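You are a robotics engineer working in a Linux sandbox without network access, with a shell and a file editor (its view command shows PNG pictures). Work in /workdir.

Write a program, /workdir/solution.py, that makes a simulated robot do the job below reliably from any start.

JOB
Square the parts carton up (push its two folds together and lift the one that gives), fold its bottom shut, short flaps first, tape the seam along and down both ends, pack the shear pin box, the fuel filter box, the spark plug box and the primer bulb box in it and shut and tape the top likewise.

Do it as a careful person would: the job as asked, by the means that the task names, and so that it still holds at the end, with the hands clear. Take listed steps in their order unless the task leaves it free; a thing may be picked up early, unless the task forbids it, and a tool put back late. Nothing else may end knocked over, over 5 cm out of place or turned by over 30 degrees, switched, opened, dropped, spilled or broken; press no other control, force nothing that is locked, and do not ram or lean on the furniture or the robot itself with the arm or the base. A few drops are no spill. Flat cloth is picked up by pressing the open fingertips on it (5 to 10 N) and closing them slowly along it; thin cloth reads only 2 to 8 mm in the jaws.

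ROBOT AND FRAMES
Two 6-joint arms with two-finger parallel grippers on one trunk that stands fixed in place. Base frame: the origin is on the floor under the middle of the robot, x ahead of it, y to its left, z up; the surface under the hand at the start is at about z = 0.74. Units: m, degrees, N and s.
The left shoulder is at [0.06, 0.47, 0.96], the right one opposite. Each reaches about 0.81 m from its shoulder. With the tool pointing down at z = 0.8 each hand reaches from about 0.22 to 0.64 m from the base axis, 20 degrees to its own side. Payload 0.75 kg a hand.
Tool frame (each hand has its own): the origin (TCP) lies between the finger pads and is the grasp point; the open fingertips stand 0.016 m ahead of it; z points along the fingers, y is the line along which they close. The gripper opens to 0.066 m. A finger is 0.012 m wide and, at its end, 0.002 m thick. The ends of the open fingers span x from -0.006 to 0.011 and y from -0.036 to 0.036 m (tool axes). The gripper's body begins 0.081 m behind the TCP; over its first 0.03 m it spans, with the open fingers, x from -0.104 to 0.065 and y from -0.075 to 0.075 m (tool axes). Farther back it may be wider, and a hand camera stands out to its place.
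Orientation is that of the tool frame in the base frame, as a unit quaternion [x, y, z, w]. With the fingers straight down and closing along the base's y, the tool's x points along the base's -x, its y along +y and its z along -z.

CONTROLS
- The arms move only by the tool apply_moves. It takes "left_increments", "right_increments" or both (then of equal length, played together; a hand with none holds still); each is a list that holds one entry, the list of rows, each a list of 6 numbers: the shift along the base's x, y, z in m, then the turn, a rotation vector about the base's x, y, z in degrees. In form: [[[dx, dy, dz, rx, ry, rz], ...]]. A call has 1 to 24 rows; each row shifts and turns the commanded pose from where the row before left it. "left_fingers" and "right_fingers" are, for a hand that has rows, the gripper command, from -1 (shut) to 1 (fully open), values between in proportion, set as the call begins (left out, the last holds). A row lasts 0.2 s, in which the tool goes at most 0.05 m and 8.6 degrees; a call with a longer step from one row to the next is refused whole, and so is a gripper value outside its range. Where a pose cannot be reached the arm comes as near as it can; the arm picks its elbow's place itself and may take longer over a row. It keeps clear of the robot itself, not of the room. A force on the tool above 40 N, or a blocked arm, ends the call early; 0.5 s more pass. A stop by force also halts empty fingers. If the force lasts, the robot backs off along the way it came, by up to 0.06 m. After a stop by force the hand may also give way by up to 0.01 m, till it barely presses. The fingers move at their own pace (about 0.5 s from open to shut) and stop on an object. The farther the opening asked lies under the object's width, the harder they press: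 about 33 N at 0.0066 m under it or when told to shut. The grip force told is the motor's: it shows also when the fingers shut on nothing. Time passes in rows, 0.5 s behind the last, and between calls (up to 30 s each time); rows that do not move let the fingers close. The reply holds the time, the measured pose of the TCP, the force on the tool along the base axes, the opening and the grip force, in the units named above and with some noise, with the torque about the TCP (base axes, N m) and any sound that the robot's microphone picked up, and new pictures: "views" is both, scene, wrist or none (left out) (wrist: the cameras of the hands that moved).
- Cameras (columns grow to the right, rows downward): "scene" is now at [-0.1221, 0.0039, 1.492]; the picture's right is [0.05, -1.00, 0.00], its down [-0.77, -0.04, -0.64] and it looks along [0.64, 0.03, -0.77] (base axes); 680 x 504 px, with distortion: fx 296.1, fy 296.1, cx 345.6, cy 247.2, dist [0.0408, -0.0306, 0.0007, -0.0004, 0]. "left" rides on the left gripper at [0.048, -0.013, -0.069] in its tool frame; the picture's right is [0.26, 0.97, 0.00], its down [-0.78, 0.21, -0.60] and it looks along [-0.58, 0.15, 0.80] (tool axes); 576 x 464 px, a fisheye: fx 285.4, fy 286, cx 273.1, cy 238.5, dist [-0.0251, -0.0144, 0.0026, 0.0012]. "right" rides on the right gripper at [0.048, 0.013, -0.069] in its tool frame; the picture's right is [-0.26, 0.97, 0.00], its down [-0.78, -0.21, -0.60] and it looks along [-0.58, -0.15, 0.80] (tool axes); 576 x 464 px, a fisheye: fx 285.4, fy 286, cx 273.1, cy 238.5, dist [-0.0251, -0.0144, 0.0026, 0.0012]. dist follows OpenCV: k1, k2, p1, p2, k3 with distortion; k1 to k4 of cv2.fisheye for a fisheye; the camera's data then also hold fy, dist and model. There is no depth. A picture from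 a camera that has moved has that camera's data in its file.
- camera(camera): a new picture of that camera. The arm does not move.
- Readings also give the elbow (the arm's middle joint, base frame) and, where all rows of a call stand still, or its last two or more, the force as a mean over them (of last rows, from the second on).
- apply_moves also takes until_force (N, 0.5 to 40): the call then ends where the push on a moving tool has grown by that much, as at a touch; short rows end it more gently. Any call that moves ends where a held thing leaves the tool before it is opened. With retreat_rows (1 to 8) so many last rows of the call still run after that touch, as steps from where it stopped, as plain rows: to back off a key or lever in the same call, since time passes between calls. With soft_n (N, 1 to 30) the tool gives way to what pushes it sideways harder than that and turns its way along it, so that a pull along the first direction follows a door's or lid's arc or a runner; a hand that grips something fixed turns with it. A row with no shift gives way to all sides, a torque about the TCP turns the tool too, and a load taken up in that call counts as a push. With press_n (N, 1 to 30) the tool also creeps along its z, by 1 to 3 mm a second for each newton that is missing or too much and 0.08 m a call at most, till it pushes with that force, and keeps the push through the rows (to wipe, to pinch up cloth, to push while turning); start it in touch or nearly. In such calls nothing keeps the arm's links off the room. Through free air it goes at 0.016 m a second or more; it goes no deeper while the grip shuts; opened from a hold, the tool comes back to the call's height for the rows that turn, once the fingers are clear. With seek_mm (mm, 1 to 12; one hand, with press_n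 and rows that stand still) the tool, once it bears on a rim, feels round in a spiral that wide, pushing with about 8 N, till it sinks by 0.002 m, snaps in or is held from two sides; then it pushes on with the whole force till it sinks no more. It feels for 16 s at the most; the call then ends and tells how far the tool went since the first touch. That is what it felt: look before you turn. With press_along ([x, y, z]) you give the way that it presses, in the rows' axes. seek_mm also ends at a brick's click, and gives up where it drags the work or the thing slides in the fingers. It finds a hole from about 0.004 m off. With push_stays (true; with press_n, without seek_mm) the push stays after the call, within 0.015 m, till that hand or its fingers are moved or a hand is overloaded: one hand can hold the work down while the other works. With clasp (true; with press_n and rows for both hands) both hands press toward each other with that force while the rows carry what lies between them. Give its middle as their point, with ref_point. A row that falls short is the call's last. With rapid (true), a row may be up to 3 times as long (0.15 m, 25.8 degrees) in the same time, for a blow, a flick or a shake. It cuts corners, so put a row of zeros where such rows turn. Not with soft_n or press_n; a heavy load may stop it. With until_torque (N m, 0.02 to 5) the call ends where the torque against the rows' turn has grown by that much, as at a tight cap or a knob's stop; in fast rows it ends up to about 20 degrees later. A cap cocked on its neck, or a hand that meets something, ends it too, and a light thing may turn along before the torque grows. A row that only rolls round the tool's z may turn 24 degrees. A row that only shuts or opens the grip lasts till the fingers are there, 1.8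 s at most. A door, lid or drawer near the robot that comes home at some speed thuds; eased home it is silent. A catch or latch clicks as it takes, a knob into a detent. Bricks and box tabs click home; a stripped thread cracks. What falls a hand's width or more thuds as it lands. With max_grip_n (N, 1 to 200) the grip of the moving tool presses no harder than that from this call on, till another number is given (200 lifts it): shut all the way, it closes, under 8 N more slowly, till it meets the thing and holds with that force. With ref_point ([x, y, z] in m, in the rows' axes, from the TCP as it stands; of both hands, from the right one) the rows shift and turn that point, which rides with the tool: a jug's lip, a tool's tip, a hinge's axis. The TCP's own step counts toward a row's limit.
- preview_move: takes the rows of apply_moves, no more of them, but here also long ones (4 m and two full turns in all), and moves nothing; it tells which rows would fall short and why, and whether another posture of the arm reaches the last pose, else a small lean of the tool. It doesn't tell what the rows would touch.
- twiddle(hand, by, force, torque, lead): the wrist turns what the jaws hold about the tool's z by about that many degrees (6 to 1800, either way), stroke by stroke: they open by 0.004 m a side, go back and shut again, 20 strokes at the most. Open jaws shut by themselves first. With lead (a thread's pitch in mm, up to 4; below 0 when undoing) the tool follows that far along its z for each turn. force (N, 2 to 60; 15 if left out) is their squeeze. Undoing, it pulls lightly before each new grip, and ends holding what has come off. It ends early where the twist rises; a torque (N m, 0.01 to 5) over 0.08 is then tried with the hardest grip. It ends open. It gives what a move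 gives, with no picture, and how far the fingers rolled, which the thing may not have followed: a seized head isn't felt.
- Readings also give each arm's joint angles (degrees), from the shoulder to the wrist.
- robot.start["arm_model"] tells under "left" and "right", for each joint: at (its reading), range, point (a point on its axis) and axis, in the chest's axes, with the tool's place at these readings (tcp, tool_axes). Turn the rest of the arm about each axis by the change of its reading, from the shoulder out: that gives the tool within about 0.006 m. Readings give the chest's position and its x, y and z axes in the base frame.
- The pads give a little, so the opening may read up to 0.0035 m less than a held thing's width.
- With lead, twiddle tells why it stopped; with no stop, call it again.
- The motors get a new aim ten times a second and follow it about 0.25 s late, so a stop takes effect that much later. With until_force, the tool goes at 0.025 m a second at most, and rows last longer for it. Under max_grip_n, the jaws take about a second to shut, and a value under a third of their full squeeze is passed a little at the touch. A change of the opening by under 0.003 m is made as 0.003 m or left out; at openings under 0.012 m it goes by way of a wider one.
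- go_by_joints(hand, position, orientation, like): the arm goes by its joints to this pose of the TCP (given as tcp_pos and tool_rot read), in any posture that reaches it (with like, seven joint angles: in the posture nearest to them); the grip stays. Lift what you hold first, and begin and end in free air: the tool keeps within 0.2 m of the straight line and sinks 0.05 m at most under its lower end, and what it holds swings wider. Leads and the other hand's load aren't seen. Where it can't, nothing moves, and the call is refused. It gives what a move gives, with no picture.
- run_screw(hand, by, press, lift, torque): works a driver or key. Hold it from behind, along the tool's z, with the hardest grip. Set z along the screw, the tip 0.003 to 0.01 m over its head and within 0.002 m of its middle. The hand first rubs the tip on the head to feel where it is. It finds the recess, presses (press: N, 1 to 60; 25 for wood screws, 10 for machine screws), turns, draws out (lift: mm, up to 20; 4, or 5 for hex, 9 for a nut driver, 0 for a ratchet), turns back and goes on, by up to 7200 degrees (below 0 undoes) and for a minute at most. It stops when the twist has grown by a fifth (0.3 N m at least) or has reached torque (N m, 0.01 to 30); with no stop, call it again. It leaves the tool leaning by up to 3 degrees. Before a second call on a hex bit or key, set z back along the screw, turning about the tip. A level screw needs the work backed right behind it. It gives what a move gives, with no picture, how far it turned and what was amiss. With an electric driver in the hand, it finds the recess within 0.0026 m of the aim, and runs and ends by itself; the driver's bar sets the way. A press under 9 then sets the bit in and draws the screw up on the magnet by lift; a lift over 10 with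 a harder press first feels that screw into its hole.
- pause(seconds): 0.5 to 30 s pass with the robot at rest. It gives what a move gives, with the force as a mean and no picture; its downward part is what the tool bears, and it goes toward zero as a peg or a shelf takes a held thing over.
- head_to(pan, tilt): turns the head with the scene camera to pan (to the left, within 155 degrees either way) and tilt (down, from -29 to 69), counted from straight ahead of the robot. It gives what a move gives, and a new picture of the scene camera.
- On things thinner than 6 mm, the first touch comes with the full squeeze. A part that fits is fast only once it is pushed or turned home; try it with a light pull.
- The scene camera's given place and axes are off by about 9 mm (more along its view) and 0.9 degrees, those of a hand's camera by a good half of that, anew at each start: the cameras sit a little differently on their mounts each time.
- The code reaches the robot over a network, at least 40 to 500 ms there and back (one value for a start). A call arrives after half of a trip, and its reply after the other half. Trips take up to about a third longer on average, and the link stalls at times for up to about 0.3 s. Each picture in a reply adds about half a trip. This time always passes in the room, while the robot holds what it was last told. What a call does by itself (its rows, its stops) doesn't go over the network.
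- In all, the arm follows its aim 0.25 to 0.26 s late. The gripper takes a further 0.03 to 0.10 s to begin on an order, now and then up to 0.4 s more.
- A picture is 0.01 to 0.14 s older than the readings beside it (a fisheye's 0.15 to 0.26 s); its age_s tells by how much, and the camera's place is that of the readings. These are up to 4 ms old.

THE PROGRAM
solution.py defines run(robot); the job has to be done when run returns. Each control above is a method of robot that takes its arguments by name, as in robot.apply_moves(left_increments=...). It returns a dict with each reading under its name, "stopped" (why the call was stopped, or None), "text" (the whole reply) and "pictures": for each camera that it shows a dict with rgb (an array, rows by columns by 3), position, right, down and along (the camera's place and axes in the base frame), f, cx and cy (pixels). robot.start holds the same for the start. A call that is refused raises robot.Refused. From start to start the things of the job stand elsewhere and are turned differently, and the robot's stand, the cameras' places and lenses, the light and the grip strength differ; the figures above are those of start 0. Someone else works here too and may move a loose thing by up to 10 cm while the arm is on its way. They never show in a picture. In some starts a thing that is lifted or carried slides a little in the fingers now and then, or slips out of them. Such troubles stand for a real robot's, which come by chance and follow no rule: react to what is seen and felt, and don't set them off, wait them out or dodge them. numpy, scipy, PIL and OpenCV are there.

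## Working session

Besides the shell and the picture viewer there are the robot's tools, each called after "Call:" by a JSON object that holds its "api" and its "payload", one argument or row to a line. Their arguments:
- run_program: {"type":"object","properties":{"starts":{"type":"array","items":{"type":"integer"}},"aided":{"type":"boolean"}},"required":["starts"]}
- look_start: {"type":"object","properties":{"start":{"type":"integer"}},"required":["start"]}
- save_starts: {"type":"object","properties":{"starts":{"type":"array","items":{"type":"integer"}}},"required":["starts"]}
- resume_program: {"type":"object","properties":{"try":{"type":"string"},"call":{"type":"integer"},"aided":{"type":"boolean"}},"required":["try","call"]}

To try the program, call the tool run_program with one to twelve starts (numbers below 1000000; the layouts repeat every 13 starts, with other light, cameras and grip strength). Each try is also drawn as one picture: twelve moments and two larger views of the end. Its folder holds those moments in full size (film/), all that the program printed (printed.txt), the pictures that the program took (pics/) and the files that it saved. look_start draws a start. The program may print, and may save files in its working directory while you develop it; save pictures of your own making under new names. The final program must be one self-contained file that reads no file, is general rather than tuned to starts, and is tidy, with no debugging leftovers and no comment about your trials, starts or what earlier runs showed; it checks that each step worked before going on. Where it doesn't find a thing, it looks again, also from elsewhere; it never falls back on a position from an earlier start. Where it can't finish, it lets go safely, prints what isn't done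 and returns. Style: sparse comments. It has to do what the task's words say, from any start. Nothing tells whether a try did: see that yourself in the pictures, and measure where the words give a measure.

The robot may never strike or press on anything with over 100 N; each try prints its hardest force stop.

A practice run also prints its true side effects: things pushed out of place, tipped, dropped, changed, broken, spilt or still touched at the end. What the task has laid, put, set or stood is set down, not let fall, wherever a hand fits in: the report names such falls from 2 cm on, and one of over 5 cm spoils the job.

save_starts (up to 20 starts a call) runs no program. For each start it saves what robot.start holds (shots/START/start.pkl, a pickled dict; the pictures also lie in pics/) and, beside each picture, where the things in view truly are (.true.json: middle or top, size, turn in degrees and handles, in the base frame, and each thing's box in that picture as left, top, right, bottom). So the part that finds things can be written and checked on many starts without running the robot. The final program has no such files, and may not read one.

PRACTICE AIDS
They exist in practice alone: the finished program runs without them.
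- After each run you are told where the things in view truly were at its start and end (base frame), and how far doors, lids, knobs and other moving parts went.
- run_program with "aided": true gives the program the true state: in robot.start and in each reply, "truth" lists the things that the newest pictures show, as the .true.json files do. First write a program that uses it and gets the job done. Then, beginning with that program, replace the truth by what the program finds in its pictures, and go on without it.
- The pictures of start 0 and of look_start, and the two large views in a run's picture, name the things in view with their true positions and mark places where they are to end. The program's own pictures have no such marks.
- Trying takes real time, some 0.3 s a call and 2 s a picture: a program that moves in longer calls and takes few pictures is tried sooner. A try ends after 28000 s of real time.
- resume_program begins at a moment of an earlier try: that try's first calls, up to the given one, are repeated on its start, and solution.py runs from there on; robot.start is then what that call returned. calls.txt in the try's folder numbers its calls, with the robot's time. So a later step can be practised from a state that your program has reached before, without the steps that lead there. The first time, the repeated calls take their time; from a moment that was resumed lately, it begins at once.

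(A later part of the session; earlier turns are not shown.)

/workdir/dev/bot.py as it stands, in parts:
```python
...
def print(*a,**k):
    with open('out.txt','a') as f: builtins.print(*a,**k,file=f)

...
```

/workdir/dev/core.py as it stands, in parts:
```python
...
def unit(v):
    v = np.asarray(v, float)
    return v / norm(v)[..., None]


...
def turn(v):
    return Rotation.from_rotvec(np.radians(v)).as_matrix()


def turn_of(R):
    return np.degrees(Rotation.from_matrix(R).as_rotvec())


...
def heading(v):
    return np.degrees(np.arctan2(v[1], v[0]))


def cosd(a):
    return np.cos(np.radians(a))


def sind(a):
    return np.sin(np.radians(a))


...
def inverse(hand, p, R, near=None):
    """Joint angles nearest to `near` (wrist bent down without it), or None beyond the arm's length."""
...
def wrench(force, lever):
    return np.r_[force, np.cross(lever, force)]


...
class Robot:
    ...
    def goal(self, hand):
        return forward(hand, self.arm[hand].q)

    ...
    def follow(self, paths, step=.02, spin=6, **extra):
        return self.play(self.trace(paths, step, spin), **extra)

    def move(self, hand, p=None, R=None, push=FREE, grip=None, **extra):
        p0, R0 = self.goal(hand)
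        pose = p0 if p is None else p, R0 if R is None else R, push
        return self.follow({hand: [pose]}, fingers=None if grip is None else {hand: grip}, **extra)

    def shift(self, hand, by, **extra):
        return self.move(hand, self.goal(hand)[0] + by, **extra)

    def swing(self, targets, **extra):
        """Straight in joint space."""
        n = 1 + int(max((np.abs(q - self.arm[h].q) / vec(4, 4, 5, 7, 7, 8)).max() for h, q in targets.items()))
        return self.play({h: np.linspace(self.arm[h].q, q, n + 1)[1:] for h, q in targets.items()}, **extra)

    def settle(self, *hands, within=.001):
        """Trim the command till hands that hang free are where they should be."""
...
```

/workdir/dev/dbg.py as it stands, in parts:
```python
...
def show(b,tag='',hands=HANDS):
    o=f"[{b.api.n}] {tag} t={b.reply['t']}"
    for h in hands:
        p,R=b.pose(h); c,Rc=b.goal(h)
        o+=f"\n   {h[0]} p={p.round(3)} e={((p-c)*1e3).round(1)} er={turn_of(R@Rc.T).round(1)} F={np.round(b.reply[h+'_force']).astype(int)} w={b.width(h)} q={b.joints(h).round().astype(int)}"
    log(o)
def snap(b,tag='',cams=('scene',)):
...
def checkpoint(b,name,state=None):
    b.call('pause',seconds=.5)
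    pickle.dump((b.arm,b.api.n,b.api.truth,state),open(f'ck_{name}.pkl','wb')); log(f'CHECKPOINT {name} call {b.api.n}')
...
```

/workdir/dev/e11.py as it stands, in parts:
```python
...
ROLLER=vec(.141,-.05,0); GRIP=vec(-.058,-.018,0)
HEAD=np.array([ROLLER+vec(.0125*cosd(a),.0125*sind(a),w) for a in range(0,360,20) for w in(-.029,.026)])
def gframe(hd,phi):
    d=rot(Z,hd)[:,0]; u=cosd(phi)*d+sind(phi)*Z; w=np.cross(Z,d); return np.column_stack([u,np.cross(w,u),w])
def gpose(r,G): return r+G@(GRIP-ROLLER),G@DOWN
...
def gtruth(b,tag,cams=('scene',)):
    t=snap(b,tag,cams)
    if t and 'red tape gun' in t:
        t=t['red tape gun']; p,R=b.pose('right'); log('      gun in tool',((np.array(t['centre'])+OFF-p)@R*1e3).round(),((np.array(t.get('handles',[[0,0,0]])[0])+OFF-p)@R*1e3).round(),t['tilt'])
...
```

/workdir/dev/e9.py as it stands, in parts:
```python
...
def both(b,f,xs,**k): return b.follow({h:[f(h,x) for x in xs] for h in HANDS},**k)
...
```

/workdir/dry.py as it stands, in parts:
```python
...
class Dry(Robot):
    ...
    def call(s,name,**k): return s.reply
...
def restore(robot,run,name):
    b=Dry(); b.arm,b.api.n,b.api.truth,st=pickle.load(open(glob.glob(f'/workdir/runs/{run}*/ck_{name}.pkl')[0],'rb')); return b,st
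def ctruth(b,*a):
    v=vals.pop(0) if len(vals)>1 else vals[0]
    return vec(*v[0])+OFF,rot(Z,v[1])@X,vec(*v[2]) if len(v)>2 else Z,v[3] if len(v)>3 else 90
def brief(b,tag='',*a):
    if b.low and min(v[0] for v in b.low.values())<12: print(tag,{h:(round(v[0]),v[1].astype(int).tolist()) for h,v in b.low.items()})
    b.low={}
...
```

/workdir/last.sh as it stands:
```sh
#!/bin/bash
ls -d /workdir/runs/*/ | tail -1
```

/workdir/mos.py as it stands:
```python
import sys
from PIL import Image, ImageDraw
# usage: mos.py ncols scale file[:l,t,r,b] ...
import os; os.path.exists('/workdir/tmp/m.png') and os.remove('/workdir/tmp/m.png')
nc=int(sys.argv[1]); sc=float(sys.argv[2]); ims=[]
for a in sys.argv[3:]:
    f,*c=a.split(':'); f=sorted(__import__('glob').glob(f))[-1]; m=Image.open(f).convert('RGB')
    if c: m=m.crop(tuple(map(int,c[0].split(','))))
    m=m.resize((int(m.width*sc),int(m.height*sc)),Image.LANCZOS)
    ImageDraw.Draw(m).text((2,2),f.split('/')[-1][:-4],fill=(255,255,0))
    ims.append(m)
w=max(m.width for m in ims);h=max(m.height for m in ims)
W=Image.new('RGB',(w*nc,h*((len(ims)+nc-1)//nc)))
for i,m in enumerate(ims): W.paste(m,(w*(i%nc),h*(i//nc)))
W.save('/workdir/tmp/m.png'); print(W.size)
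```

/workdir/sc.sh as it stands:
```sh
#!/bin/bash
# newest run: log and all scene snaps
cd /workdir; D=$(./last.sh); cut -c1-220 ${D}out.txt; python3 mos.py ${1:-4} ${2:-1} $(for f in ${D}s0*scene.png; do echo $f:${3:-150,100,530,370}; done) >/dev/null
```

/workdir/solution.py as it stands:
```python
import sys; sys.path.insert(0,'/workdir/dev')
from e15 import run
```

View /workdir/tmp/m.png

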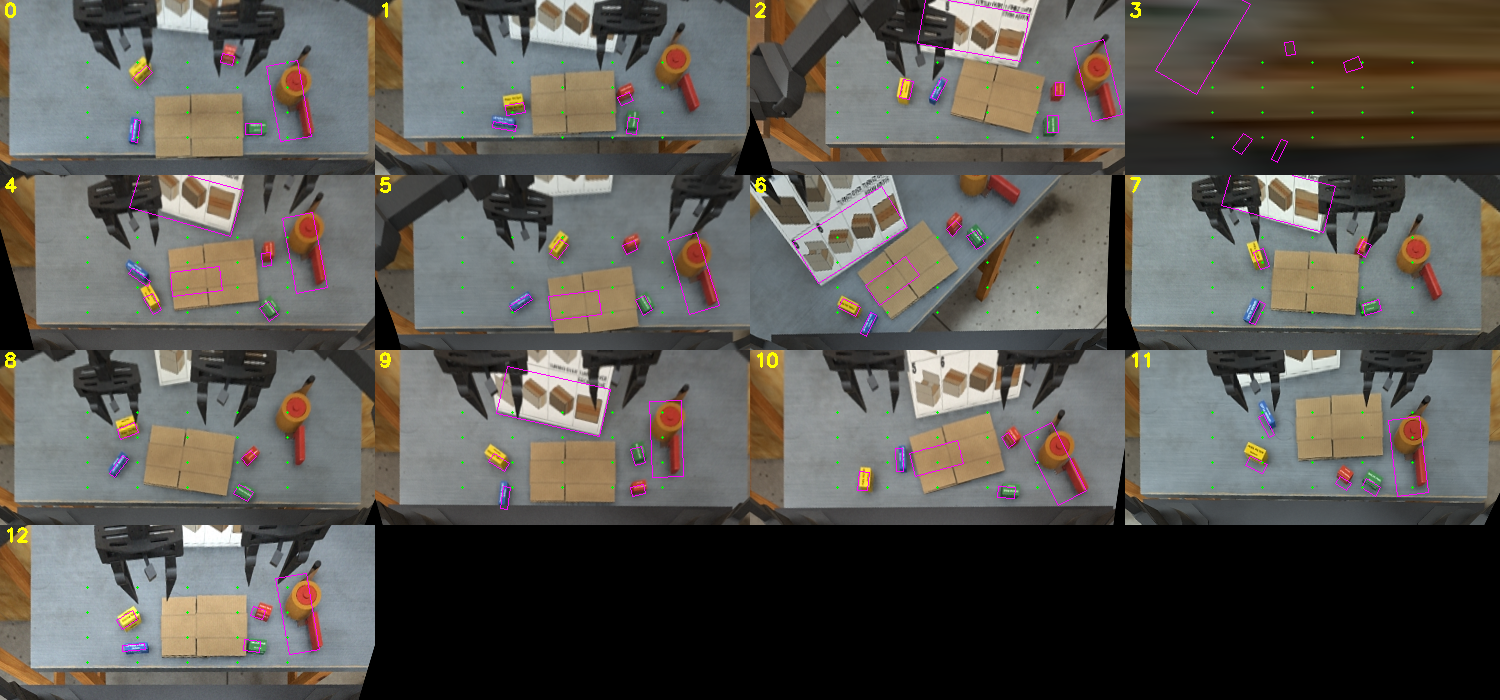

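```bash
cd /workdir
cat > dev/e16.py <<'E'
from e15 import *
def lay_gun(b,c,yaw):
    h='right'; G0=rot(Z,yaw); r0=c+G0@ROLLER; w=turn_of(gframe(180,-125)@G0.T)
    def pose(t,up=0):
        G=turn(w*t)@G0; return gpose(vec(r0[0],r0[1],TABLE+up+.008*min(1,4*t)-((HEAD-ROLLER)@G[2]).min()),G)
    b.move(h,*pose(1,.2)); b.move(h,*pose(1,.01)); brief(b,'over',[h])
    b.follow({h:[pose(t) for t in np.linspace(1,0,16)]},hold=0); b.arm[h].load=0,vec(0,0,0); b.move(h,*pose(0)); brief(b,'laid',[h]); gtruth(b,'laid')
    b.move(h,grip=1,hold=4); b.shift(h,Z*.12); t=snap(b,'gun')['red tape gun']; log(t['centre'],t['yaw'])
def flip(b,c,a,to,yaw):
    a=a*np.sign(a[0]); y0=heading(a)
    def pose(h,t,f=0,gap=0,up=0):
        Q=rot(Z,y0+(yaw-y0)*t); m=Q@Y*SIDE[h]; mid=c+(to-c)*t; ang=180*t
        low=max(.104*sind(ang)+.118*cosd(ang),.104*sind(ang)-.05*cosd(ang))
        mid[2]=TABLE+low+up; T=Q@rot(Y,-ang)
        R=T@aim(-90*SIDE[h],90-20*cosd(ang)*1,180)
        p,R=at(mid+m*(.074+gap+.002),R,TIP); return p,R,wrench(-f*m,R@TIP)
    return pose
def run(robot):
    b,(top,a,off)=restore(robot,'042','down'); h='right'; hd=heading(-a); m=np.cross(Z,a); L=.104; r=.0125
    def P(s,z,phi,fs=0,fz=0):
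        c=top+a*(s+off[0])+Z*(z+off[1]); p,R=gpose(c,gframe(hd,phi)); return p,R,wrench(fs*a+fz*Z,c-p)
    def go(tag,*poses,**k):
        b.follow({h:list(poses)},step=.006,spin=3,**k); p,R=b.pose(h); x=p+R@DOWN.T@(ROLLER-GRIP)-top; brief(b,f'{tag} roller {(vec(x@a,x@m,x[2])*1e3).round()}',[h])
    for z,phi in ((-.05,-145),(-.045,-135),(-.042,-128),(-.04,-120)): go('cut',P(-L-r,z,phi,5))
    go('off',P(-L-r,-.04,-125),P(-L-r-.025,-.035,-122),P(-L-r-.025,.04,-115))
    lay_gun(b,vec(.445,-.406,.769)+OFF,10)
    b.move('left',b.goal('left')[0]+Z*.01); b.shift('left',vec(0,.1,.1)); ctruth(b,'end'); checkpoint(b,'free')
if __name__=='__main__':
    for sense in (1,-1):
      for roll in (0,180):
        for h in HANDS:
            q=None; Q=[]
            for t in np.linspace(0,1,7):
                ang=180*t; m=Y*SIDE[h]; R=rot(Y,sense*ang)@aim(-90*SIDE[h],90-20*cosd(ang),roll)
                p,R=at(vec(.39,-.08,TABLE+max(.104*sind(ang)+.118*cosd(ang),.104*sind(ang)-.05*cosd(ang)))+m*.076,R,TIP)
                q=inverse(h,p,R,q); Q.append(q)
            print(sense,roll,h,[x.round().astype(int).tolist() for x in Q[::2]])
E
cd dev; python3 e16.py; cd ..; sed -i 's/from e[0-9a-z]* import/from e16 import/' solution.py
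```

```text
1 0 left [[39, 37, 101, 107, 49, -138], [36, 43, 96, 108, 69, -81], [41, 43, 108, 134, 63, -40], [39, 47, 99, 113, 52, 33]]
1 0 right [[19, 29, 121, 95, 63, -148], [16, 35, 114, 93, 82, -89], [19, 37, 126, 115, 77, -45], [19, 41, 118, 100, 65, 22]]
1 180 left [[39, 37, 101, 107, 49, 42], [36, 43, 96, 108, 69, 99], [41, 43, 108, 134, 63, 140], [39, 47, 99, 113, 52, 213]]
1 180 right [[19, 29, 121, 95, 63, 32], [16, 35, 114, 93, 82, 91], [19, 37, 126, 115, 77, 135], [19, 41, 118, 100, 65, 202]]
-1 0 left [[39, 37, 101, 107, 49, -138], [41, 37, 109, 133, 60, -216], [36, 48, 94, 109, 70, -264], [39, 47, 99, 113, 52, -327]]
-1 0 right [[19, 29, 121, 95, 63, -148], [19, 30, 128, 114, 75, -220], [16, 41, 112, 94, 82, -273], [19, 41, 118, 100, 65, -338]]
-1 180 left [[39, 37, 101, 107, 49, 42], [41, 37, 109, 133, 60, -36], [36, 48, 94, 109, 70, -84], [39, 47, 99, 113, 52, -147]]
-1 180 right [[19, 29, 121, 95, 63, 32], [19, 30, 128, 114, 75, -40], [16, 41, 112, 94, 82, -93], [19, 41, 118, 100, 65, -158]]
```

Call:
{"api": "resume_program", "payload": {
  "try": "042_start0",
  "call": 253,
  "aided": true
}}

```text
start 0: the program ran to its end; ended at 472 s after 19 calls; force stops 0; side effects: none; picture: runs/043_start0/film.png
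truly, at the start (base frame, m): shear pin box middle [0.334, -0.263, 0.752], turned -90.0 degrees; parts carton inside top [0.304, 0.028, 0.813], turned -89.0 degrees; fuel filter box middle [0.548, 0.179, 0.758], turned 134.0 degrees; spark plug box middle [0.325, 0.206, 0.753], turned 172.0 degrees; primer bulb box middle [0.612, -0.16, 0.756], turned -104.0 degrees; parts carton back wall middle [0.348, -0.111, 0.751], turned to 178.0 degrees (shut 90.0, open 0.0); parts carton back bottom flap middle [0.264, -0.112, 0.751], turned to 0.0 degrees (shut 90.0, open 0.0); parts carton back top flap middle [0.431, -0.11, 0.751], turned to 0.0 degrees (shut 90.0, open 0.0); parts carton left wall middle [0.346, 0.059, 0.748], turned to 2.0 degrees (shut 90.0, open 0.0); parts carton left bottom flap middle [0.266, 0.058, 0.748], turned to 0.0 degrees (shut 90.0, open 0.0); parts carton front bottom flap middle [0.262, 0.028, 0.742], turned to 0.0 degrees (shut 90.0, open 0.0); parts carton front top flap middle [0.43, 0.03, 0.742], turned to 0.0 degrees (shut 90.0, open 0.0); parts carton left top flap middle [0.426, 0.06, 0.748], turned to 0.0 degrees (shut 90.0, open 0.0); red tape gun middle [0.445, -0.406, 0.769], turned 10.0 degrees
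truly, at the end (base frame, m): parts carton middle [0.371, 0.011, 0.859], turned -178.0 degrees; shear pin box middle [0.547, -0.242, 0.752], turned -90.0 degrees; parts carton inside top [0.374, -0.061, 0.901], turned -178.0 degrees; fuel filter box middle [0.548, 0.179, 0.758], turned 134.0 degrees; spark plug box middle [0.496, 0.326, 0.753], turned 172.0 degrees; primer bulb box middle [0.612, -0.16, 0.756], turned -104.0 degrees; red tape gun middle [0.453, -0.406, 0.769], turned 11.0 degrees; parts carton front bottom flap middle [0.373, -0.025, 0.907], turned to 90.3 degrees (shut 90.0, open 0.0); parts carton right bottom flap middle [0.305, -0.064, 0.903], turned to 90.0 degrees (shut 90.0, open 0.0); parts carton back bottom flap middle [0.37, -0.097, 0.907], turned to 90.2 degrees (shut 90.0, open 0.0); parts carton right wall middle [0.27, -0.064, 0.859], turned to 87.8 degrees (shut 90.0, open 0.0); parts carton front top flap middle [0.371, 0.01, 0.775], turned to 1.0 degrees (shut 90.0, open 0.0); parts carton back wall middle [0.371, -0.133, 0.859], turned to 92.2 degrees (shut 90.0, open 0.0); parts carton right top flap middle [0.27, -0.064, 0.779], turned to 0.0 degrees (shut 90.0, open 0.0); parts carton back top flap middle [0.371, -0.132, 0.775], turned to 0.8 degrees (shut 90.0, open 0.0)
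truly, parts that move: parts carton back wall turns from 90 (shut) to 0 (open) degrees: 178 at the start, 92.2 to 178 on the way, 92.2 at the end; parts carton back bottom flap turns from 90 (shut) to 0 (open) degrees: 0 at the start, 0 to 90.3 on the way, 90.2 at the end; parts carton back top flap turns from 90 (shut) to 0 (open) degrees: 0 at the start, 0 to 0.8 on the way, 0.8 at the end; parts carton left wall turns from 90 (shut) to 0 (open) degrees: 2 at the start, 2 to 2 on the way, 2 at the end; parts carton left bottom flap turns from 90 (shut) to 0 (open) degrees: 0 at the start, 0 to 0 on the way, 0 at the end; parts carton front bottom flap turns from 90 (shut) to 0 (open) degrees: 0 at the start, 0 to 90.3 on the way, 90.3 at the end; parts carton front top flap turns from 90 (shut) to 0 (open) degrees: 0 at the start, 0 to 1 on the way, 1 at the end; parts carton left top flap turns from 90 (shut) to 0 (open) degrees: 0 at the start, 0 to 0 on the way, 0 at the end
```

```bash
cd /workdir; ./sc.sh 3 1.3 | grep -v "bbf=.*bw="
```

```text
[254] cut roller [-110.   -4.  -51.] r [ 120  -74 1001] e[ 5 -1 -5] F[-2 -1 -6] w22
[255] cut roller [-108.   -4.  -45.] r [ 147  -74 1029] e[ 5 -1 -5] F[-1  0 -6] w22
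[256] cut roller [-110.   -4.  -44.] r [ 165  -73 1044] e[ 3 -1 -7] F[-4 -2 -5] w22
  !! call 257 heard: snap
[257] cut roller [-112.   -4.  -43.] r [ 190  -72 1057] e[ 2 -1 -7] F[-2 -2 -7] w22
[258] off roller [-144.   -2.   32.] r [ 180  -70 1140] e[  0   2 -10] F[ 2  0 -8] w22
[261] over r [ 507 -437  955] e[-3 -1 -1] F[-2  1 -6] w22
[264] laid r [ 394 -438  775] e[-2  1  1] F[-1  2 10] w22
      gun in tool [-69.  14.   1.] [25. -4.  1.] 0
[0.453, -0.406, 0.769] 11.0
      carton [371 -61 859] a [-1.   -0.03  0.  ] n [0. 0. 1.] al 87.8
CHECKPOINT free call 272
```

View /workdir/tmp/m.png

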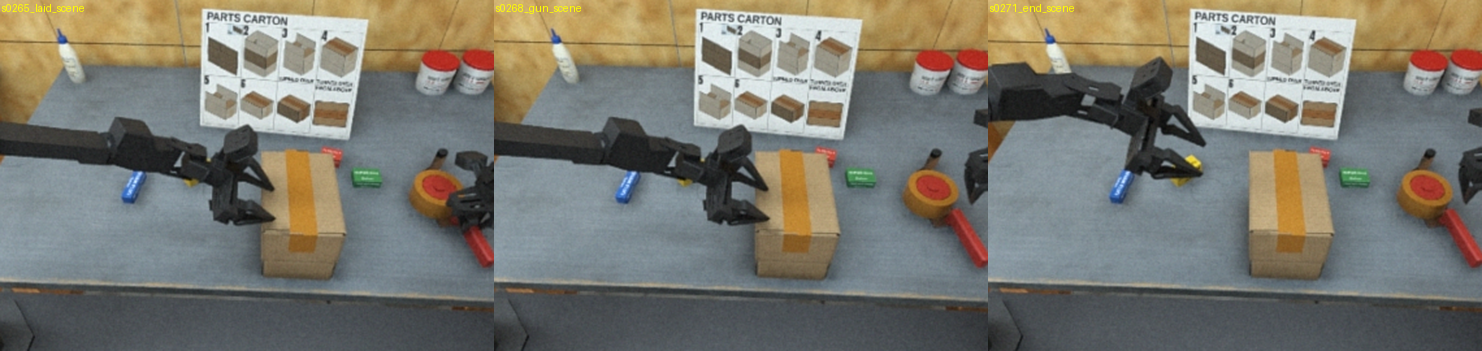

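```bash
cd /workdir
cat > dev/e17.py <<'E'
from e16 import *
def flip(b,c,a,to,yaw):
    a=a*np.sign(a[0]); y0=heading(a)
    def pose(h,t,f=0,gap=0,up=0):
        Q=rot(Z,y0+(yaw-y0)*t); m=Q@Y*SIDE[h]; mid=c+(to-c)*t; ang=180*t
        mid[2]=TABLE+up+.104*sind(ang)+max(.118*cosd(ang),-.05*cosd(ang))
        p,R=at(mid+m*(.075+gap),Q@rot(Y,-ang)@aim(-90*SIDE[h],90-20*cosd(ang),180),TIP); return p,R,wrench(-f*m,R@TIP)
    b.swing({h:inverse(h,*pose(h,0,0,.05,.1)[:2]) for h in HANDS},fingers={h:1 for h in HANDS})
    both(b,lambda h,x:pose(h,0,0,.012),[0]); b.settle(*HANDS); both(b,lambda h,x:pose(h,0,x),[0,8],step=.006); brief(b,'clasp'); ctruth(b,'clasp')
    both(b,lambda h,x:pose(h,0,8,0,.02),[0])
    for ts in ((0,.25),(.25,.5),(.5,.75),(.75,1)):
        both(b,lambda h,t:pose(h,t,8,0,.02),np.linspace(*ts,9)[1:]); brief(b,f't{ts[1]}'); ctruth(b,f't{ts[1]}')
    both(b,lambda h,x:pose(h,1,8,0,0),[0],step=.005); brief(b,'down')
    b.follow({h:[pose(h,1),pose(h,1,0,.04,.01)] for h in HANDS},step=.01)
    b.follow({h:[pose(h,1,0,.07,.18)] for h in HANDS})
def splay(b,c,a,rim):
    a=a*np.sign(a[0]); m=np.cross(Z,a); out={'left':m,'right':-m}; R={h:aim(heading(-out[h]),20) @ rot(Z,SIDE[h]*90) for h in HANDS}
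    def pose(h,ang,r=.045,off=0):
        d=out[h]*sind(ang)+Z*cosd(ang); nrm=-out[h]*cosd(ang)+Z*sind(ang)
        p=vec(c[0],c[1],rim)+out[h]*.072+d*r+nrm*(.003+off)
        return at(p,R[h],vec(0,.034*np.sign(R[h][:,1]@-out[h]),.016))
    b.swing({h:inverse(h,*pose(h,0,.11,.015)) for h in HANDS},fingers={h:1 for h in HANDS})
    both(b,lambda h,x:pose(h,0,.045,.012),[0]); b.settle(*HANDS); show(b,'pre'); snap(b,'pre')
    for aa in ((0,15,30,45),(60,75,90),(105,115)):
        both(b,pose,aa,step=.008); brief(b,f'p{aa[-1]}'); ctruth(b,f'p{aa[-1]}')
    both(b,pose,(100,85,70,55),step=.008); b.follow({h:[(b.goal(h)[0]+Z*.1,R[h])] for h in HANDS}); ctruth(b,'splayed')
def run(robot):
    b,_=restore(robot,'043','free')
    c,a,n,al=ctruth(b,'c'); flip(b,c,a,vec(.415,-.11,0),0)
    c,a,n,al=ctruth(b,'flipped'); checkpoint(b,'flipped')
    splay(b,c,a,c[2]+.048); checkpoint(b,'splayed')
E
python3 dry.py e17 "((.371,-.061,.859),182)" "((.371,-.061,.859),182)" "((.41,-.11,.79),0)"; sed -i 's/from e[0-9a-z]* import/from e17 import/' solution.py
```

```text
pre {'left': (22, [50, 45, 42, 13, 77, -131]), 'right': (11, [28, 17, 103, 22, 52, -164])}
p45 {'left': (26, [50, 44, 56, 14, 65, -135]), 'right': (3, [23, 15, 109, 24, 51, -172])}Traceback (most recent call last):
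  File "/workdir/dry.py", line 28, in <module>
    __import__(sys.argv[1]).run(None); print('dry ok')
    ~~~~~~~~~~~~~~~~~~~~~~~~~~~^^^^^^
  File "/workdir/dev/e17.py", line 31, in run
    splay(b,c,a,c[2]+.048); checkpoint(b,'splayed')
    ~~~~~^^^^^^^^^^^^^^^^^
  File "/workdir/dev/e17.py", line 25, in splay
    both(b,pose,aa,step=.008); brief(b,f'p{aa[-1]}'); ctruth(b,f'p{aa[-1]}')
    ~~~~^^^^^^^^^^^^^^^^^^^^^
  File "/workdir/dev/e9.py", line 3, in both
    def both(b,f,xs,**k): return b.follow({h:[f(h,x) for x in xs] for h in HANDS},**k)
                                 ~~~~~~~~^^^^^^^^^^^^^^^^^^^^^^^^^^^^^^^^^^^^^^^^^^^^^
  File "/workdir/dev/core.py", line 306, in follow
    return self.play(self.trace(paths, step, spin), **extra)
                     ~~~~~~~~~~^^^^^^^^^^^^^^^^^^^
  File "/workdir/dev/core.py", line 301, in trace
    raise Failed(f'the {h} hand does not reach {np.round(p0 + t * d, 3)}')
core.Failed: the right hand does not reach [ 0.416 -0.267  0.86 ]
```

Call:
{"api": "resume_program", "payload": {
  "try": "043_start0",
  "call": 272,
  "aided": true
}}

```text
start 0: the program crashed; ended at 513 s after 23 calls; force stops 0; side effects: none; picture: runs/044_start0/film.png
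truly, at the start (base frame, m): shear pin box middle [0.334, -0.263, 0.752], turned -90.0 degrees; parts carton inside top [0.304, 0.028, 0.813], turned -89.0 degrees; fuel filter box middle [0.548, 0.179, 0.758], turned 134.0 degrees; spark plug box middle [0.325, 0.206, 0.753], turned 172.0 degrees; primer bulb box middle [0.612, -0.16, 0.756], turned -104.0 degrees; parts carton back wall middle [0.348, -0.111, 0.751], turned to 178.0 degrees (shut 90.0, open 0.0); parts carton back bottom flap middle [0.264, -0.112, 0.751], turned to 0.0 degrees (shut 90.0, open 0.0); parts carton back top flap middle [0.431, -0.11, 0.751], turned to 0.0 degrees (shut 90.0, open 0.0); parts carton left wall middle [0.346, 0.059, 0.748], turned to 2.0 degrees (shut 90.0, open 0.0); parts carton left bottom flap middle [0.266, 0.058, 0.748], turned to 0.0 degrees (shut 90.0, open 0.0); parts carton front bottom flap middle [0.262, 0.028, 0.742], turned to 0.0 degrees (shut 90.0, open 0.0); parts carton front top flap middle [0.43, 0.03, 0.742], turned to 0.0 degrees (shut 90.0, open 0.0); parts carton left top flap middle [0.426, 0.06, 0.748], turned to 0.0 degrees (shut 90.0, open 0.0); red tape gun middle [0.445, -0.406, 0.769], turned 10.0 degrees
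truly, at the end (base frame, m): parts carton middle [0.455, -0.036, 0.859], turned -179.0 degrees; shear pin box middle [0.547, -0.242, 0.752], turned -90.0 degrees; parts carton inside top [0.456, -0.107, 0.901], turned -179.0 degrees; fuel filter box middle [0.548, 0.179, 0.758], turned 134.0 degrees; spark plug box middle [0.496, 0.326, 0.753], turned 172.0 degrees; primer bulb box middle [0.612, -0.16, 0.756], turned -104.0 degrees; parts carton back bottom flap middle [0.451, -0.144, 0.907], turned to 90.2 degrees (shut 90.0, open 0.0); parts carton front bottom flap middle [0.455, -0.071, 0.907], turned to 90.3 degrees (shut 90.0, open 0.0); parts carton back wall middle [0.451, -0.179, 0.859], turned to 92.2 degrees (shut 90.0, open 0.0); parts carton right bottom flap middle [0.387, -0.109, 0.903], turned to 90.0 degrees (shut 90.0, open 0.0); parts carton right wall middle [0.351, -0.109, 0.859], turned to 87.8 degrees (shut 90.0, open 0.0); parts carton back top flap middle [0.451, -0.178, 0.775], turned to 1.9 degrees (shut 90.0, open 0.0); parts carton front top flap middle [0.455, -0.037, 0.775], turned to 1.9 degrees (shut 90.0, open 0.0); parts carton left wall middle [0.555, -0.106, 0.859], turned to 87.8 degrees (shut 90.0, open 0.0); red tape gun middle [0.453, -0.406, 0.769], turned 11.0 degrees; parts carton right top flap middle [0.351, -0.108, 0.779], turned to 0.0 degrees (shut 90.0, open 0.0)
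truly, parts that move: parts carton back wall turns from 90 (shut) to 0 (open) degrees: 178 at the start, 92.2 to 178 on the way, 92.2 at the end; parts carton back bottom flap turns from 90 (shut) to 0 (open) degrees: 0 at the start, 0 to 90.3 on the way, 90.2 at the end; parts carton back top flap turns from 90 (shut) to 0 (open) degrees: 0 at the start, 0 to 2.3 on the way, 1.9 at the end; parts carton left wall turns from 90 (shut) to 0 (open) degrees: 2 at the start, 2 to 87.8 on the way, 87.8 at the end; parts carton left bottom flap turns from 90 (shut) to 0 (open) degrees: 0 at the start, 0 to 0 on the way, 0 at the end; parts carton front bottom flap turns from 90 (shut) to 0 (open) degrees: 0 at the start, 0 to 90.3 on the way, 90.3 at the end; parts carton front top flap turns from 90 (shut) to 0 (open) degrees: 0 at the start, -1.3 to 2.7 on the way, 1.9 at the end; parts carton left top flap turns from 90 (shut) to 0 (open) degrees: 0 at the start, 0 to 0 on the way, 0 at the end
Traceback (most recent call last):
  File "/workdir/dev/e17.py", line 31, in run
    splay(b,c,a,c[2]+.048); checkpoint(b,'splayed')
    ~~~~~^^^^^^^^^^^^^^^^^
  File "/workdir/dev/e17.py", line 22, in splay
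    b.swing({h:inverse(h,*pose(h,0,.11,.015)) for h in HANDS},fingers={h:1 for h in HANDS})
    ~~~~~~~^^^^^^^^^^^^^^^^^^^^^^^^^^^^^^^^^^^^^^^^^^^^^^^^^^^^^^^^^^^^^^^^^^^^^^^^^^^^^^^^
  File "/workdir/dev/core.py", line 318, in swing
    n = 1 + int(max((np.abs(q - self.arm[h].q) / vec(4, 4, 5, 7, 7, 8)).max() for h, q in targets.items()))
                ~~~^^^^^^^^^^^^^^^^^^^^^^^^^^^^^^^^^^^^^^^^^^^^^^^^^^^^^^^^^^^^^^^^^^^^^^^^^^^^^^^^^^^^^^^
  File "/workdir/dev/core.py", line 318, in <genexpr>
    n = 1 + int(max((np.abs(q - self.arm[h].q) / vec(4, 4, 5, 7, 7, 8)).max() for h, q in targets.items()))
                            ~~^~~~~~~~~~~~~~~
TypeError: unsupported operand type(s) for -: 'NoneType' and 'float'
```

```bash
cd /workdir; ./sc.sh 4 1
```

```text
   [273] c bbf=90 btf=1 bw=92 fbf=90 ftf=1 rbf=90 rw=88
      carton [371 -61 859] a [-1.   -0.03  0.  ] n [0. 0. 1.] al 87.8
[280] clasp l [374  24 866] e[ 0  0 -2] F[-2 10 -1] w66 | r [ 380 -156  867] e[ 1  0 -1] F[ -2 -11  -2] w66
   [281] clasp bbf=90 btf=1 bw=92 fbf=90 ftf=1 rbf=90 rw=88
      carton [372 -64 859] a [-1.   -0.03  0.  ] n [0. 0. 1.] al 87.8
[283] t0.25 l [385  12 928] e[ 3 -1  4] F[3 8 1] w66 | r [ 386 -167  926] e[1 1 2] F[ 1 -9  2] w66
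   [284] t0.25 bbf=90 btf=1 bw=92 fbf=90 rbf=90 rw=88
      carton [382 -75 859] a [-1.   -0.03  0.  ] n [0. 0. 1.] al 87.8
[285] t0.5 l [393   0 879] e[-1 -3 10] F[-3  9  5] w65 | r [ 397 -177  873] e[0 2 4] F[-3 -9  4] w65
   [286] t0.5 bbf=90 btf=1 bw=92 fbf=90 ftf=-1 rbf=90 rw=88
      carton [404 -85 859] a [-1.   -0.04  0.  ] n [0. 0. 1.] al 87.8
[287] t0.75 l [405 -11 876] e[-2 -3  0] F[-2  6 -2] w66 | r [ 408 -188  875] e[-1  2 -1] F[ 0 -5 -2] w66
   [288] t0.75 bbf=90 btf=1 bw=92 fbf=90 ftf=-1 rbf=90 rw=88
      carton [433 -95 867] a [-1.   -0.06 -0.06] n [-0.07  0.03  1.  ] al 87.8
[289] t1 l [415 -23 823] e[ 0 -3  3] F[-1  6  0] w66 | r [ 415 -199  822] e[0 1 2] F[-1 -6  0] w66
   [290] t1 bbf=90 btf=1 bw=92 fbf=90 ftf=-1 rbf=90 rw=88
      carton [ 454 -108  859] a [-1.   -0.01  0.  ] n [0. 0. 1.] al 87.8
[291] down l [414 -24 802] e[-1 -4  2] F[-3  8  0] w66 | r [ 414 -198  802] e[-1  2  2] F[-3 -6  1] w66
   [294] flipped bbf=90 btf=2 bw=92 fbf=90 ftf=2 rbf=90 rw=88
      carton [ 453 -108  859] a [-1.   -0.01  0.  ] n [0. 0. 1.] al 87.8
CHECKPOINT flipped call 295
```

View /workdir/tmp/m.png

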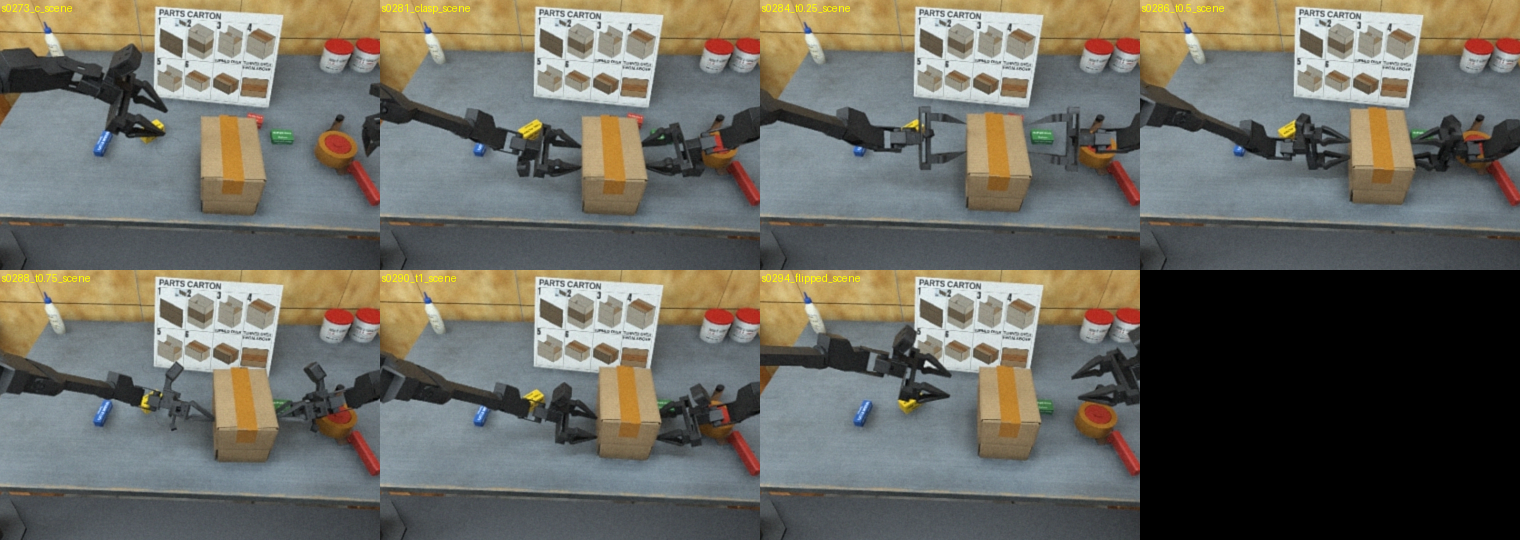

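```bash
cd /workdir; python3 - <<'E'
s=open('dev/e17.py').read()
i=s.index("    both(b,lambda h,x:pose(h,0,8,0,.02)"); j=s.index("    both(b,lambda h,x:pose(h,1,8,0,0)")
s=s[:i]+"""    for up in (.005,.01,.02):
        both(b,lambda h,x:pose(h,0,8,0,up),[0],step=.005); show(b,f'up{up}'); log(b.reply['left_wrist_torque'],b.reply['right_wrist_torque']); ctruth(b,'up',('scene','left'))
    for t in (.03,.06,.1,.15,.2):
        both(b,lambda h,t:pose(h,t,8,0,.02),[t]); brief(b,f't{t}'); ctruth(b,f't{t}')
    raise SystemExit
"""+s[j:]
open('dev/e18.py','w').write(s)
E
sed -i 's/from e[0-9a-z]* import/from e18 import/' solution.py
```

```text
(no output)
```

Call:
{"api": "resume_program", "payload": {
  "try": "043_start0",
  "call": 272,
  "aided": true
}}

```text
start 0: the program ran to its end; ended at 505 s after 28 calls; force stops 0; side effects: parcel is still touched; parcel back is still touched; picture: runs/045_start0/film.png
truly, at the start (base frame, m): shear pin box middle [0.334, -0.263, 0.752], turned -90.0 degrees; parts carton inside top [0.304, 0.028, 0.813], turned -89.0 degrees; fuel filter box middle [0.548, 0.179, 0.758], turned 134.0 degrees; spark plug box middle [0.325, 0.206, 0.753], turned 172.0 degrees; primer bulb box middle [0.612, -0.16, 0.756], turned -104.0 degrees; parts carton back wall middle [0.348, -0.111, 0.751], turned to 178.0 degrees (shut 90.0, open 0.0); parts carton back bottom flap middle [0.264, -0.112, 0.751], turned to 0.0 degrees (shut 90.0, open 0.0); parts carton back top flap middle [0.431, -0.11, 0.751], turned to 0.0 degrees (shut 90.0, open 0.0); parts carton left wall middle [0.346, 0.059, 0.748], turned to 2.0 degrees (shut 90.0, open 0.0); parts carton left bottom flap middle [0.266, 0.058, 0.748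], turned to 0.0 degrees (shut 90.0, open 0.0); parts carton front bottom flap middle [0.262, 0.028, 0.742], turned to 0.0 degrees (shut 90.0, open 0.0); parts carton front top flap middle [0.43, 0.03, 0.742], turned to 0.0 degrees (shut 90.0, open 0.0); parts carton left top flap middle [0.426, 0.06, 0.748], turned to 0.0 degrees (shut 90.0, open 0.0); red tape gun middle [0.445, -0.406, 0.769], turned 10.0 degrees
truly, at the end (base frame, m): parts carton middle [0.379, 0.0, 0.864], turned -177.0 degrees; shear pin box middle [0.547, -0.242, 0.752], turned -90.0 degrees; parts carton inside top [0.381, -0.072, 0.906], turned -177.0 degrees; fuel filter box middle [0.548, 0.179, 0.758], turned 134.0 degrees; spark plug box middle [0.496, 0.326, 0.753], turned 172.0 degrees; primer bulb box middle [0.612, -0.16, 0.756], turned -104.0 degrees; parts carton front bottom flap middle [0.379, -0.036, 0.912], turned to 90.3 degrees (shut 90.0, open 0.0); parts carton back bottom flap middle [0.378, -0.108, 0.912], turned to 90.2 degrees (shut 90.0, open 0.0); parts carton back wall middle [0.382, -0.144, 0.864], turned to 92.2 degrees (shut 90.0, open 0.0); parts carton right bottom flap middle [0.313, -0.077, 0.905], turned to 90.0 degrees (shut 90.0, open 0.0); parts carton front top flap middle [0.383, -0.001, 0.78], turned to 0.4 degrees (shut 90.0, open 0.0); parts carton back top flap middle [0.385, -0.143, 0.78], turned to 0.8 degrees (shut 90.0, open 0.0); parts carton left wall middle [0.482, -0.067, 0.868], turned to 87.8 degrees (shut 90.0, open 0.0); parts carton right wall middle [0.279, -0.077, 0.859], turned to 87.8 degrees (shut 90.0, open 0.0); parts carton right top flap middle [0.283, -0.077, 0.779], turned to 0.0 degrees (shut 90.0, open 0.0); red tape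 gun middle [0.453, -0.406, 0.769], turned 11.0 degrees
truly, parts that move: parts carton back wall turns from 90 (shut) to 0 (open) degrees: 178 at the start, 92.2 to 178 on the way, 92.2 at the end; parts carton back bottom flap turns from 90 (shut) to 0 (open) degrees: 0 at the start, 0 to 90.2 on the way, 90.2 at the end; parts carton back top flap turns from 90 (shut) to 0 (open) degrees: 0 at the start, 0 to 0.8 on the way, 0.8 at the end; parts carton left wall turns from 90 (shut) to 0 (open) degrees: 2 at the start, 2 to 87.8 on the way, 87.8 at the end; parts carton left bottom flap turns from 90 (shut) to 0 (open) degrees: 0 at the start, 0 to 0 on the way, 0 at the end; parts carton front bottom flap turns from 90 (shut) to 0 (open) degrees: 0 at the start, 0 to 90.3 on the way, 90.3 at the end; parts carton front top flap turns from 90 (shut) to 0 (open) degrees: 0 at the start, 0 to 1 on the way, 0.4 at the end; parts carton left top flap turns from 90 (shut) to 0 (open) degrees: 0 at the start, 0 to 0 on the way, 0 at the end
```

```bash
cd /workdir; ./sc.sh 4 1 | grep -v "bbf=.*bw="
```

```text
      carton [372 -60 859] a [-1.   -0.03  0.  ] n [0. 0. 1.] al 87.8
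[280] clasp l [371  24 865] e[-3  0 -3] F[-4 10 -1] w66 | r [ 380 -156  867] e[ 0  0 -1] F[ 0 -8 -2] w66
      carton [372 -63 859] a [-1.   -0.04  0.  ] n [0. 0. 1.] al 87.8
[282] up0.005 t=491.4
   l p=[0.371 0.024 0.869] e=[-2.8 -0.4 -4.3] er=[ 0.2  1.1 -0.1] F=[-2 10 -2] w=0.066 q=[ 40  34 108 112  49  38]
   r p=[ 0.381 -0.156  0.871] e=[ 0.7 -0.2 -2.3] er=[ 0.1  0.2 -0.2] F=[ 1 -8 -2] w=0.066 q=[ 21  29 120  96  63  33]
[-0.16, 0.05, 0.24] [-0.18, -0.05, -0.37]
      carton [372 -63 859] a [-1.   -0.04  0.  ] n [0. 0. 1.] al 87.8
[285] up0.01 t=493.4
   l p=[0.373 0.024 0.876] e=[-1.4 -0.4 -2. ] er=[ 0.1  1.  -0.2] F=[-1 11 -1] w=0.066 q=[ 40  33 108 111  49  39]
   r p=[ 0.382 -0.155  0.878] e=[2.  0.  0.2] er=[ 0.1 -0.  -0.4] F=[ 6 -8 -2] w=0.066 q=[ 21  27 120  95  63  34]
[-0.06, 0.07, 0.23] [0.12, 0.02, -0.13]
      carton [372 -63 859] a [-1.   -0.04  0.  ] n [0. 0. 1.] al 87.8
[288] up0.02 t=495.6
   l p=[0.374 0.024 0.887] e=[ 0.  -0.6 -1.1] er=[0.  0.5 0.2] F=[ 1  9 -1] w=0.066 q=[ 40  32 108 110  48  41]
   r p=[ 0.382 -0.156  0.887] e=[ 1.5 -0.5 -1.1] er=[ 0. -0. -0.] F=[  3 -10  -2] w=0.066 q=[ 21  26 120  94  63  36]
[0.1, -0.01, 0.24] [-0.07, -0.01, -0.24]
      carton [372 -64 859] a [-1.   -0.04  0.  ] n [0. 0. 1.] al 87.8
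[291] t0.03 l [377  22 898] e[ 2 -1  1] F[-2 10  0] w66 | r [ 383 -158  897] e[ 2 -1 -1] F[ 4 -9 -3] w66
      carton [372 -65 859] a [-1.   -0.04  0.  ] n [0. 0. 1.] al 87.8
[293] t0.06 l [375  20 906] e[ 0 -2  1] F[ 2  9 -1] w66 | r [ 383 -158  906] e[2 0 0] F[  3 -10  -2] w66
      carton [372 -67 859] a [-1.   -0.05  0.  ] n [0. 0. 1.] al 87.8
[295] t0.1 l [375  19 914] e[-1 -2  0] F[ 4  7 -1] w66 | r [ 383 -160  913] e[ 1  0 -1] F[  2 -10  -1] w66
      carton [372 -68 859] a [-1.   -0.06  0.  ] n [0. 0. 1.] al 87.8
[297] t0.15 l [377  16 922] e[-1 -2  1] F[0 9 0] w66 | r [ 384 -162  920] e[ 1  0 -1] F[ 4 -9  0] w66
      carton [376 -70 863] a [-1.   -0.07 -0.04] n [-0.04  0.    1.  ] al 87.8
[299] t0.2 l [380  14 926] e[ 0 -1  1] F[4 5 0] w66 | r [ 385 -165  924] e[1 0 0] F[ 4 -8 -2] w66
      carton [380 -72 863] a [-1.   -0.05 -0.04] n [-0.05  0.    1.  ] al 87.8
```

```bash
cd /workdir; cat > dev/e18.py <<'E'
from e17 import *
def run(robot):
    b,_=restore(robot,'043','free')
    for name,f,grip,tilt,diag in (('hard',16,1,70,0),('shut',8,-1,70,0),('level',8,1,88,0),('steep',8,1,45,0),('corner',8,1,80,1)):
        c,a,n,al=ctruth(b,'c'); a=a*np.sign(a[0]); m=np.cross(Z,a)
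        def pose(h,f=0,gap=0,up=0):
            s=SIDE[h]
            if diag:
                o=unit(m-a)*s; p=c+s*(.074*m-.104*a)+o*(gap-.033); w=-unit(.074*m-.104*a*.67)*s
            else: o=m*s; p=c+o*(.075+gap); w=-o
            p,R=at(p+Z*up,aim(heading(-o),tilt,180),TIP); return p,R,wrench(f*w,R@TIP)
        b.swing({h:inverse(h,*pose(h,0,.06,.08)[:2]) for h in HANDS},fingers={h:grip for h in HANDS})
        both(b,lambda h,x:pose(h,0,.05),[0]); both(b,lambda h,x:pose(h,0,.012),[0]); b.settle(*HANDS); both(b,lambda h,x:pose(h,x),[0,f],step=.006); brief(b,name)
        both(b,lambda h,x:pose(h,f,0,.02),[0],step=.005); brief(b,'lift'); ctruth(b,name); b.call('pause',seconds=4); ctruth(b,name)
        both(b,lambda h,x:pose(h,x),[f,0],step=.005); both(b,lambda h,x:pose(h,0,.06,x),[0,.08])
E
python3 dry.py e18 "((.371,-.061,.859),182)"
```

```text
Traceback (most recent call last):
  File "/workdir/dry.py", line 28, in <module>
    __import__(sys.argv[1]).run(None); print('dry ok')
    ~~~~~~~~~~~~~~~~~~~~~~~~~~~^^^^^^
  File "/workdir/dev/e18.py", line 12, in run
    b.swing({h:inverse(h,*pose(h,0,.06,.08)[:2]) for h in HANDS},fingers={h:grip for h in HANDS})
    ~~~~~~~^^^^^^^^^^^^^^^^^^^^^^^^^^^^^^^^^^^^^^^^^^^^^^^^^^^^^^^^^^^^^^^^^^^^^^^^^^^^^^^^^^^^^^
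  File "/workdir/dev/core.py", line 318, in swing
    n = 1 + int(max((np.abs(q - self.arm[h].q) / vec(4, 4, 5, 7, 7, 8)).max() for h, q in targets.items()))
                ~~~^^^^^^^^^^^^^^^^^^^^^^^^^^^^^^^^^^^^^^^^^^^^^^^^^^^^^^^^^^^^^^^^^^^^^^^^^^^^^^^^^^^^^^^
  File "/workdir/dev/core.py", line 318, in <genexpr>
    n = 1 + int(max((np.abs(q - self.arm[h].q) / vec(4, 4, 5, 7, 7, 8)).max() for h, q in targets.items()))
                            ~~^~~~~~~~~~~~~~~
TypeError: unsupported operand type(s) for -: 'NoneType' and 'float'
```

Call:
{"api": "resume_program", "payload": {
  "try": "043_start0",
  "call": 272,
  "aided": true
}}

```text
start 0: the program crashed; ended at 569 s after 52 calls; force stops 0; side effects: none; picture: runs/046_start0/film.png
truly, at the start (base frame, m): shear pin box middle [0.334, -0.263, 0.752], turned -90.0 degrees; parts carton inside top [0.304, 0.028, 0.813], turned -89.0 degrees; fuel filter box middle [0.548, 0.179, 0.758], turned 134.0 degrees; spark plug box middle [0.325, 0.206, 0.753], turned 172.0 degrees; primer bulb box middle [0.612, -0.16, 0.756], turned -104.0 degrees; parts carton back wall middle [0.348, -0.111, 0.751], turned to 178.0 degrees (shut 90.0, open 0.0); parts carton back bottom flap middle [0.264, -0.112, 0.751], turned to 0.0 degrees (shut 90.0, open 0.0); parts carton back top flap middle [0.431, -0.11, 0.751], turned to 0.0 degrees (shut 90.0, open 0.0); parts carton left wall middle [0.346, 0.059, 0.748], turned to 2.0 degrees (shut 90.0, open 0.0); parts carton left bottom flap middle [0.266, 0.058, 0.748], turned to 0.0 degrees (shut 90.0, open 0.0); parts carton front bottom flap middle [0.262, 0.028, 0.742], turned to 0.0 degrees (shut 90.0, open 0.0); parts carton front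 top flap middle [0.43, 0.03, 0.742], turned to 0.0 degrees (shut 90.0, open 0.0); parts carton left top flap middle [0.426, 0.06, 0.748], turned to 0.0 degrees (shut 90.0, open 0.0); red tape gun middle [0.445, -0.406, 0.769], turned 10.0 degrees
truly, at the end (base frame, m): parts carton middle [0.369, 0.0, 0.859], turned -175.0 degrees; shear pin box middle [0.547, -0.242, 0.752], turned -90.0 degrees; parts carton inside top [0.375, -0.072, 0.901], turned -175.0 degrees; fuel filter box middle [0.548, 0.179, 0.758], turned 134.0 degrees; spark plug box middle [0.496, 0.326, 0.753], turned 172.0 degrees; primer bulb box middle [0.612, -0.16, 0.756], turned -104.0 degrees; parts carton back wall middle [0.375, -0.144, 0.859], turned to 92.2 degrees (shut 90.0, open 0.0); parts carton back bottom flap middle [0.372, -0.108, 0.907], turned to 90.1 degrees (shut 90.0, open 0.0); parts carton front bottom flap middle [0.372, -0.036, 0.907], turned to 90.2 degrees (shut 90.0, open 0.0); parts carton left bottom flap middle [0.438, -0.066, 0.903], turned to 89.9 degrees (shut 90.0, open 0.0); parts carton right bottom flap middle [0.306, -0.079, 0.903], turned to 89.9 degrees (shut 90.0, open 0.0); parts carton front top flap middle [0.369, -0.001, 0.775], turned to 0.9 degrees (shut 90.0, open 0.0); parts carton back top flap middle [0.375, -0.144, 0.775], turned to 0.7 degrees (shut 90.0, open 0.0); parts carton left wall middle [0.474, -0.064, 0.859], turned to 87.8 degrees (shut 90.0, open 0.0); parts carton right wall middle [0.27, -0.081, 0.859], turned to 87.8 degrees (shut 90.0, open 0.0); parts carton left top flap middle [0.473, -0.064, 0.779], turned to 0.0 degrees (shut 90.0, open 0.0)
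truly, parts that move: parts carton back wall turns from 90 (shut) to 0 (open) degrees: 178 at the start, 92.2 to 178 on the way, 92.2 at the end; parts carton back bottom flap turns from 90 (shut) to 0 (open) degrees: 0 at the start, 0 to 90.2 on the way, 90.1 at the end; parts carton back top flap turns from 90 (shut) to 0 (open) degrees: 0 at the start, 0 to 0.8 on the way, 0.7 at the end; parts carton left wall turns from 90 (shut) to 0 (open) degrees: 2 at the start, 2 to 87.8 on the way, 87.8 at the end; parts carton left bottom flap turns from 90 (shut) to 0 (open) degrees: 0 at the start, 0 to 89.9 on the way, 89.9 at the end; parts carton front bottom flap turns from 90 (shut) to 0 (open) degrees: 0 at the start, 0 to 90.3 on the way, 90.2 at the end; parts carton front top flap turns from 90 (shut) to 0 (open) degrees: 0 at the start, 0 to 1 on the way, 0.9 at the end; parts carton left top flap turns from 90 (shut) to 0 (open) degrees: 0 at the start, 0 to 0 on the way, 0 at the end
Traceback (most recent call last):
  File "/workdir/dev/e18.py", line 12, in run
    b.swing({h:inverse(h,*pose(h,0,.06,.08)[:2]) for h in HANDS},fingers={h:grip for h in HANDS})
    ~~~~~~~^^^^^^^^^^^^^^^^^^^^^^^^^^^^^^^^^^^^^^^^^^^^^^^^^^^^^^^^^^^^^^^^^^^^^^^^^^^^^^^^^^^^^^
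  File "/workdir/dev/core.py", line 318, in swing
    n = 1 + int(max((np.abs(q - self.arm[h].q) / vec(4, 4, 5, 7, 7, 8)).max() for h, q in targets.items()))
                ~~~^^^^^^^^^^^^^^^^^^^^^^^^^^^^^^^^^^^^^^^^^^^^^^^^^^^^^^^^^^^^^^^^^^^^^^^^^^^^^^^^^^^^^^^
  File "/workdir/dev/core.py", line 318, in <genexpr>
    n = 1 + int(max((np.abs(q - self.arm[h].q) / vec(4, 4, 5, 7, 7, 8)).max() for h, q in targets.items()))
                            ~~^~~~~~~~~~~~~~~
TypeError: unsupported operand type(s) for -: 'NoneType' and 'float'
```

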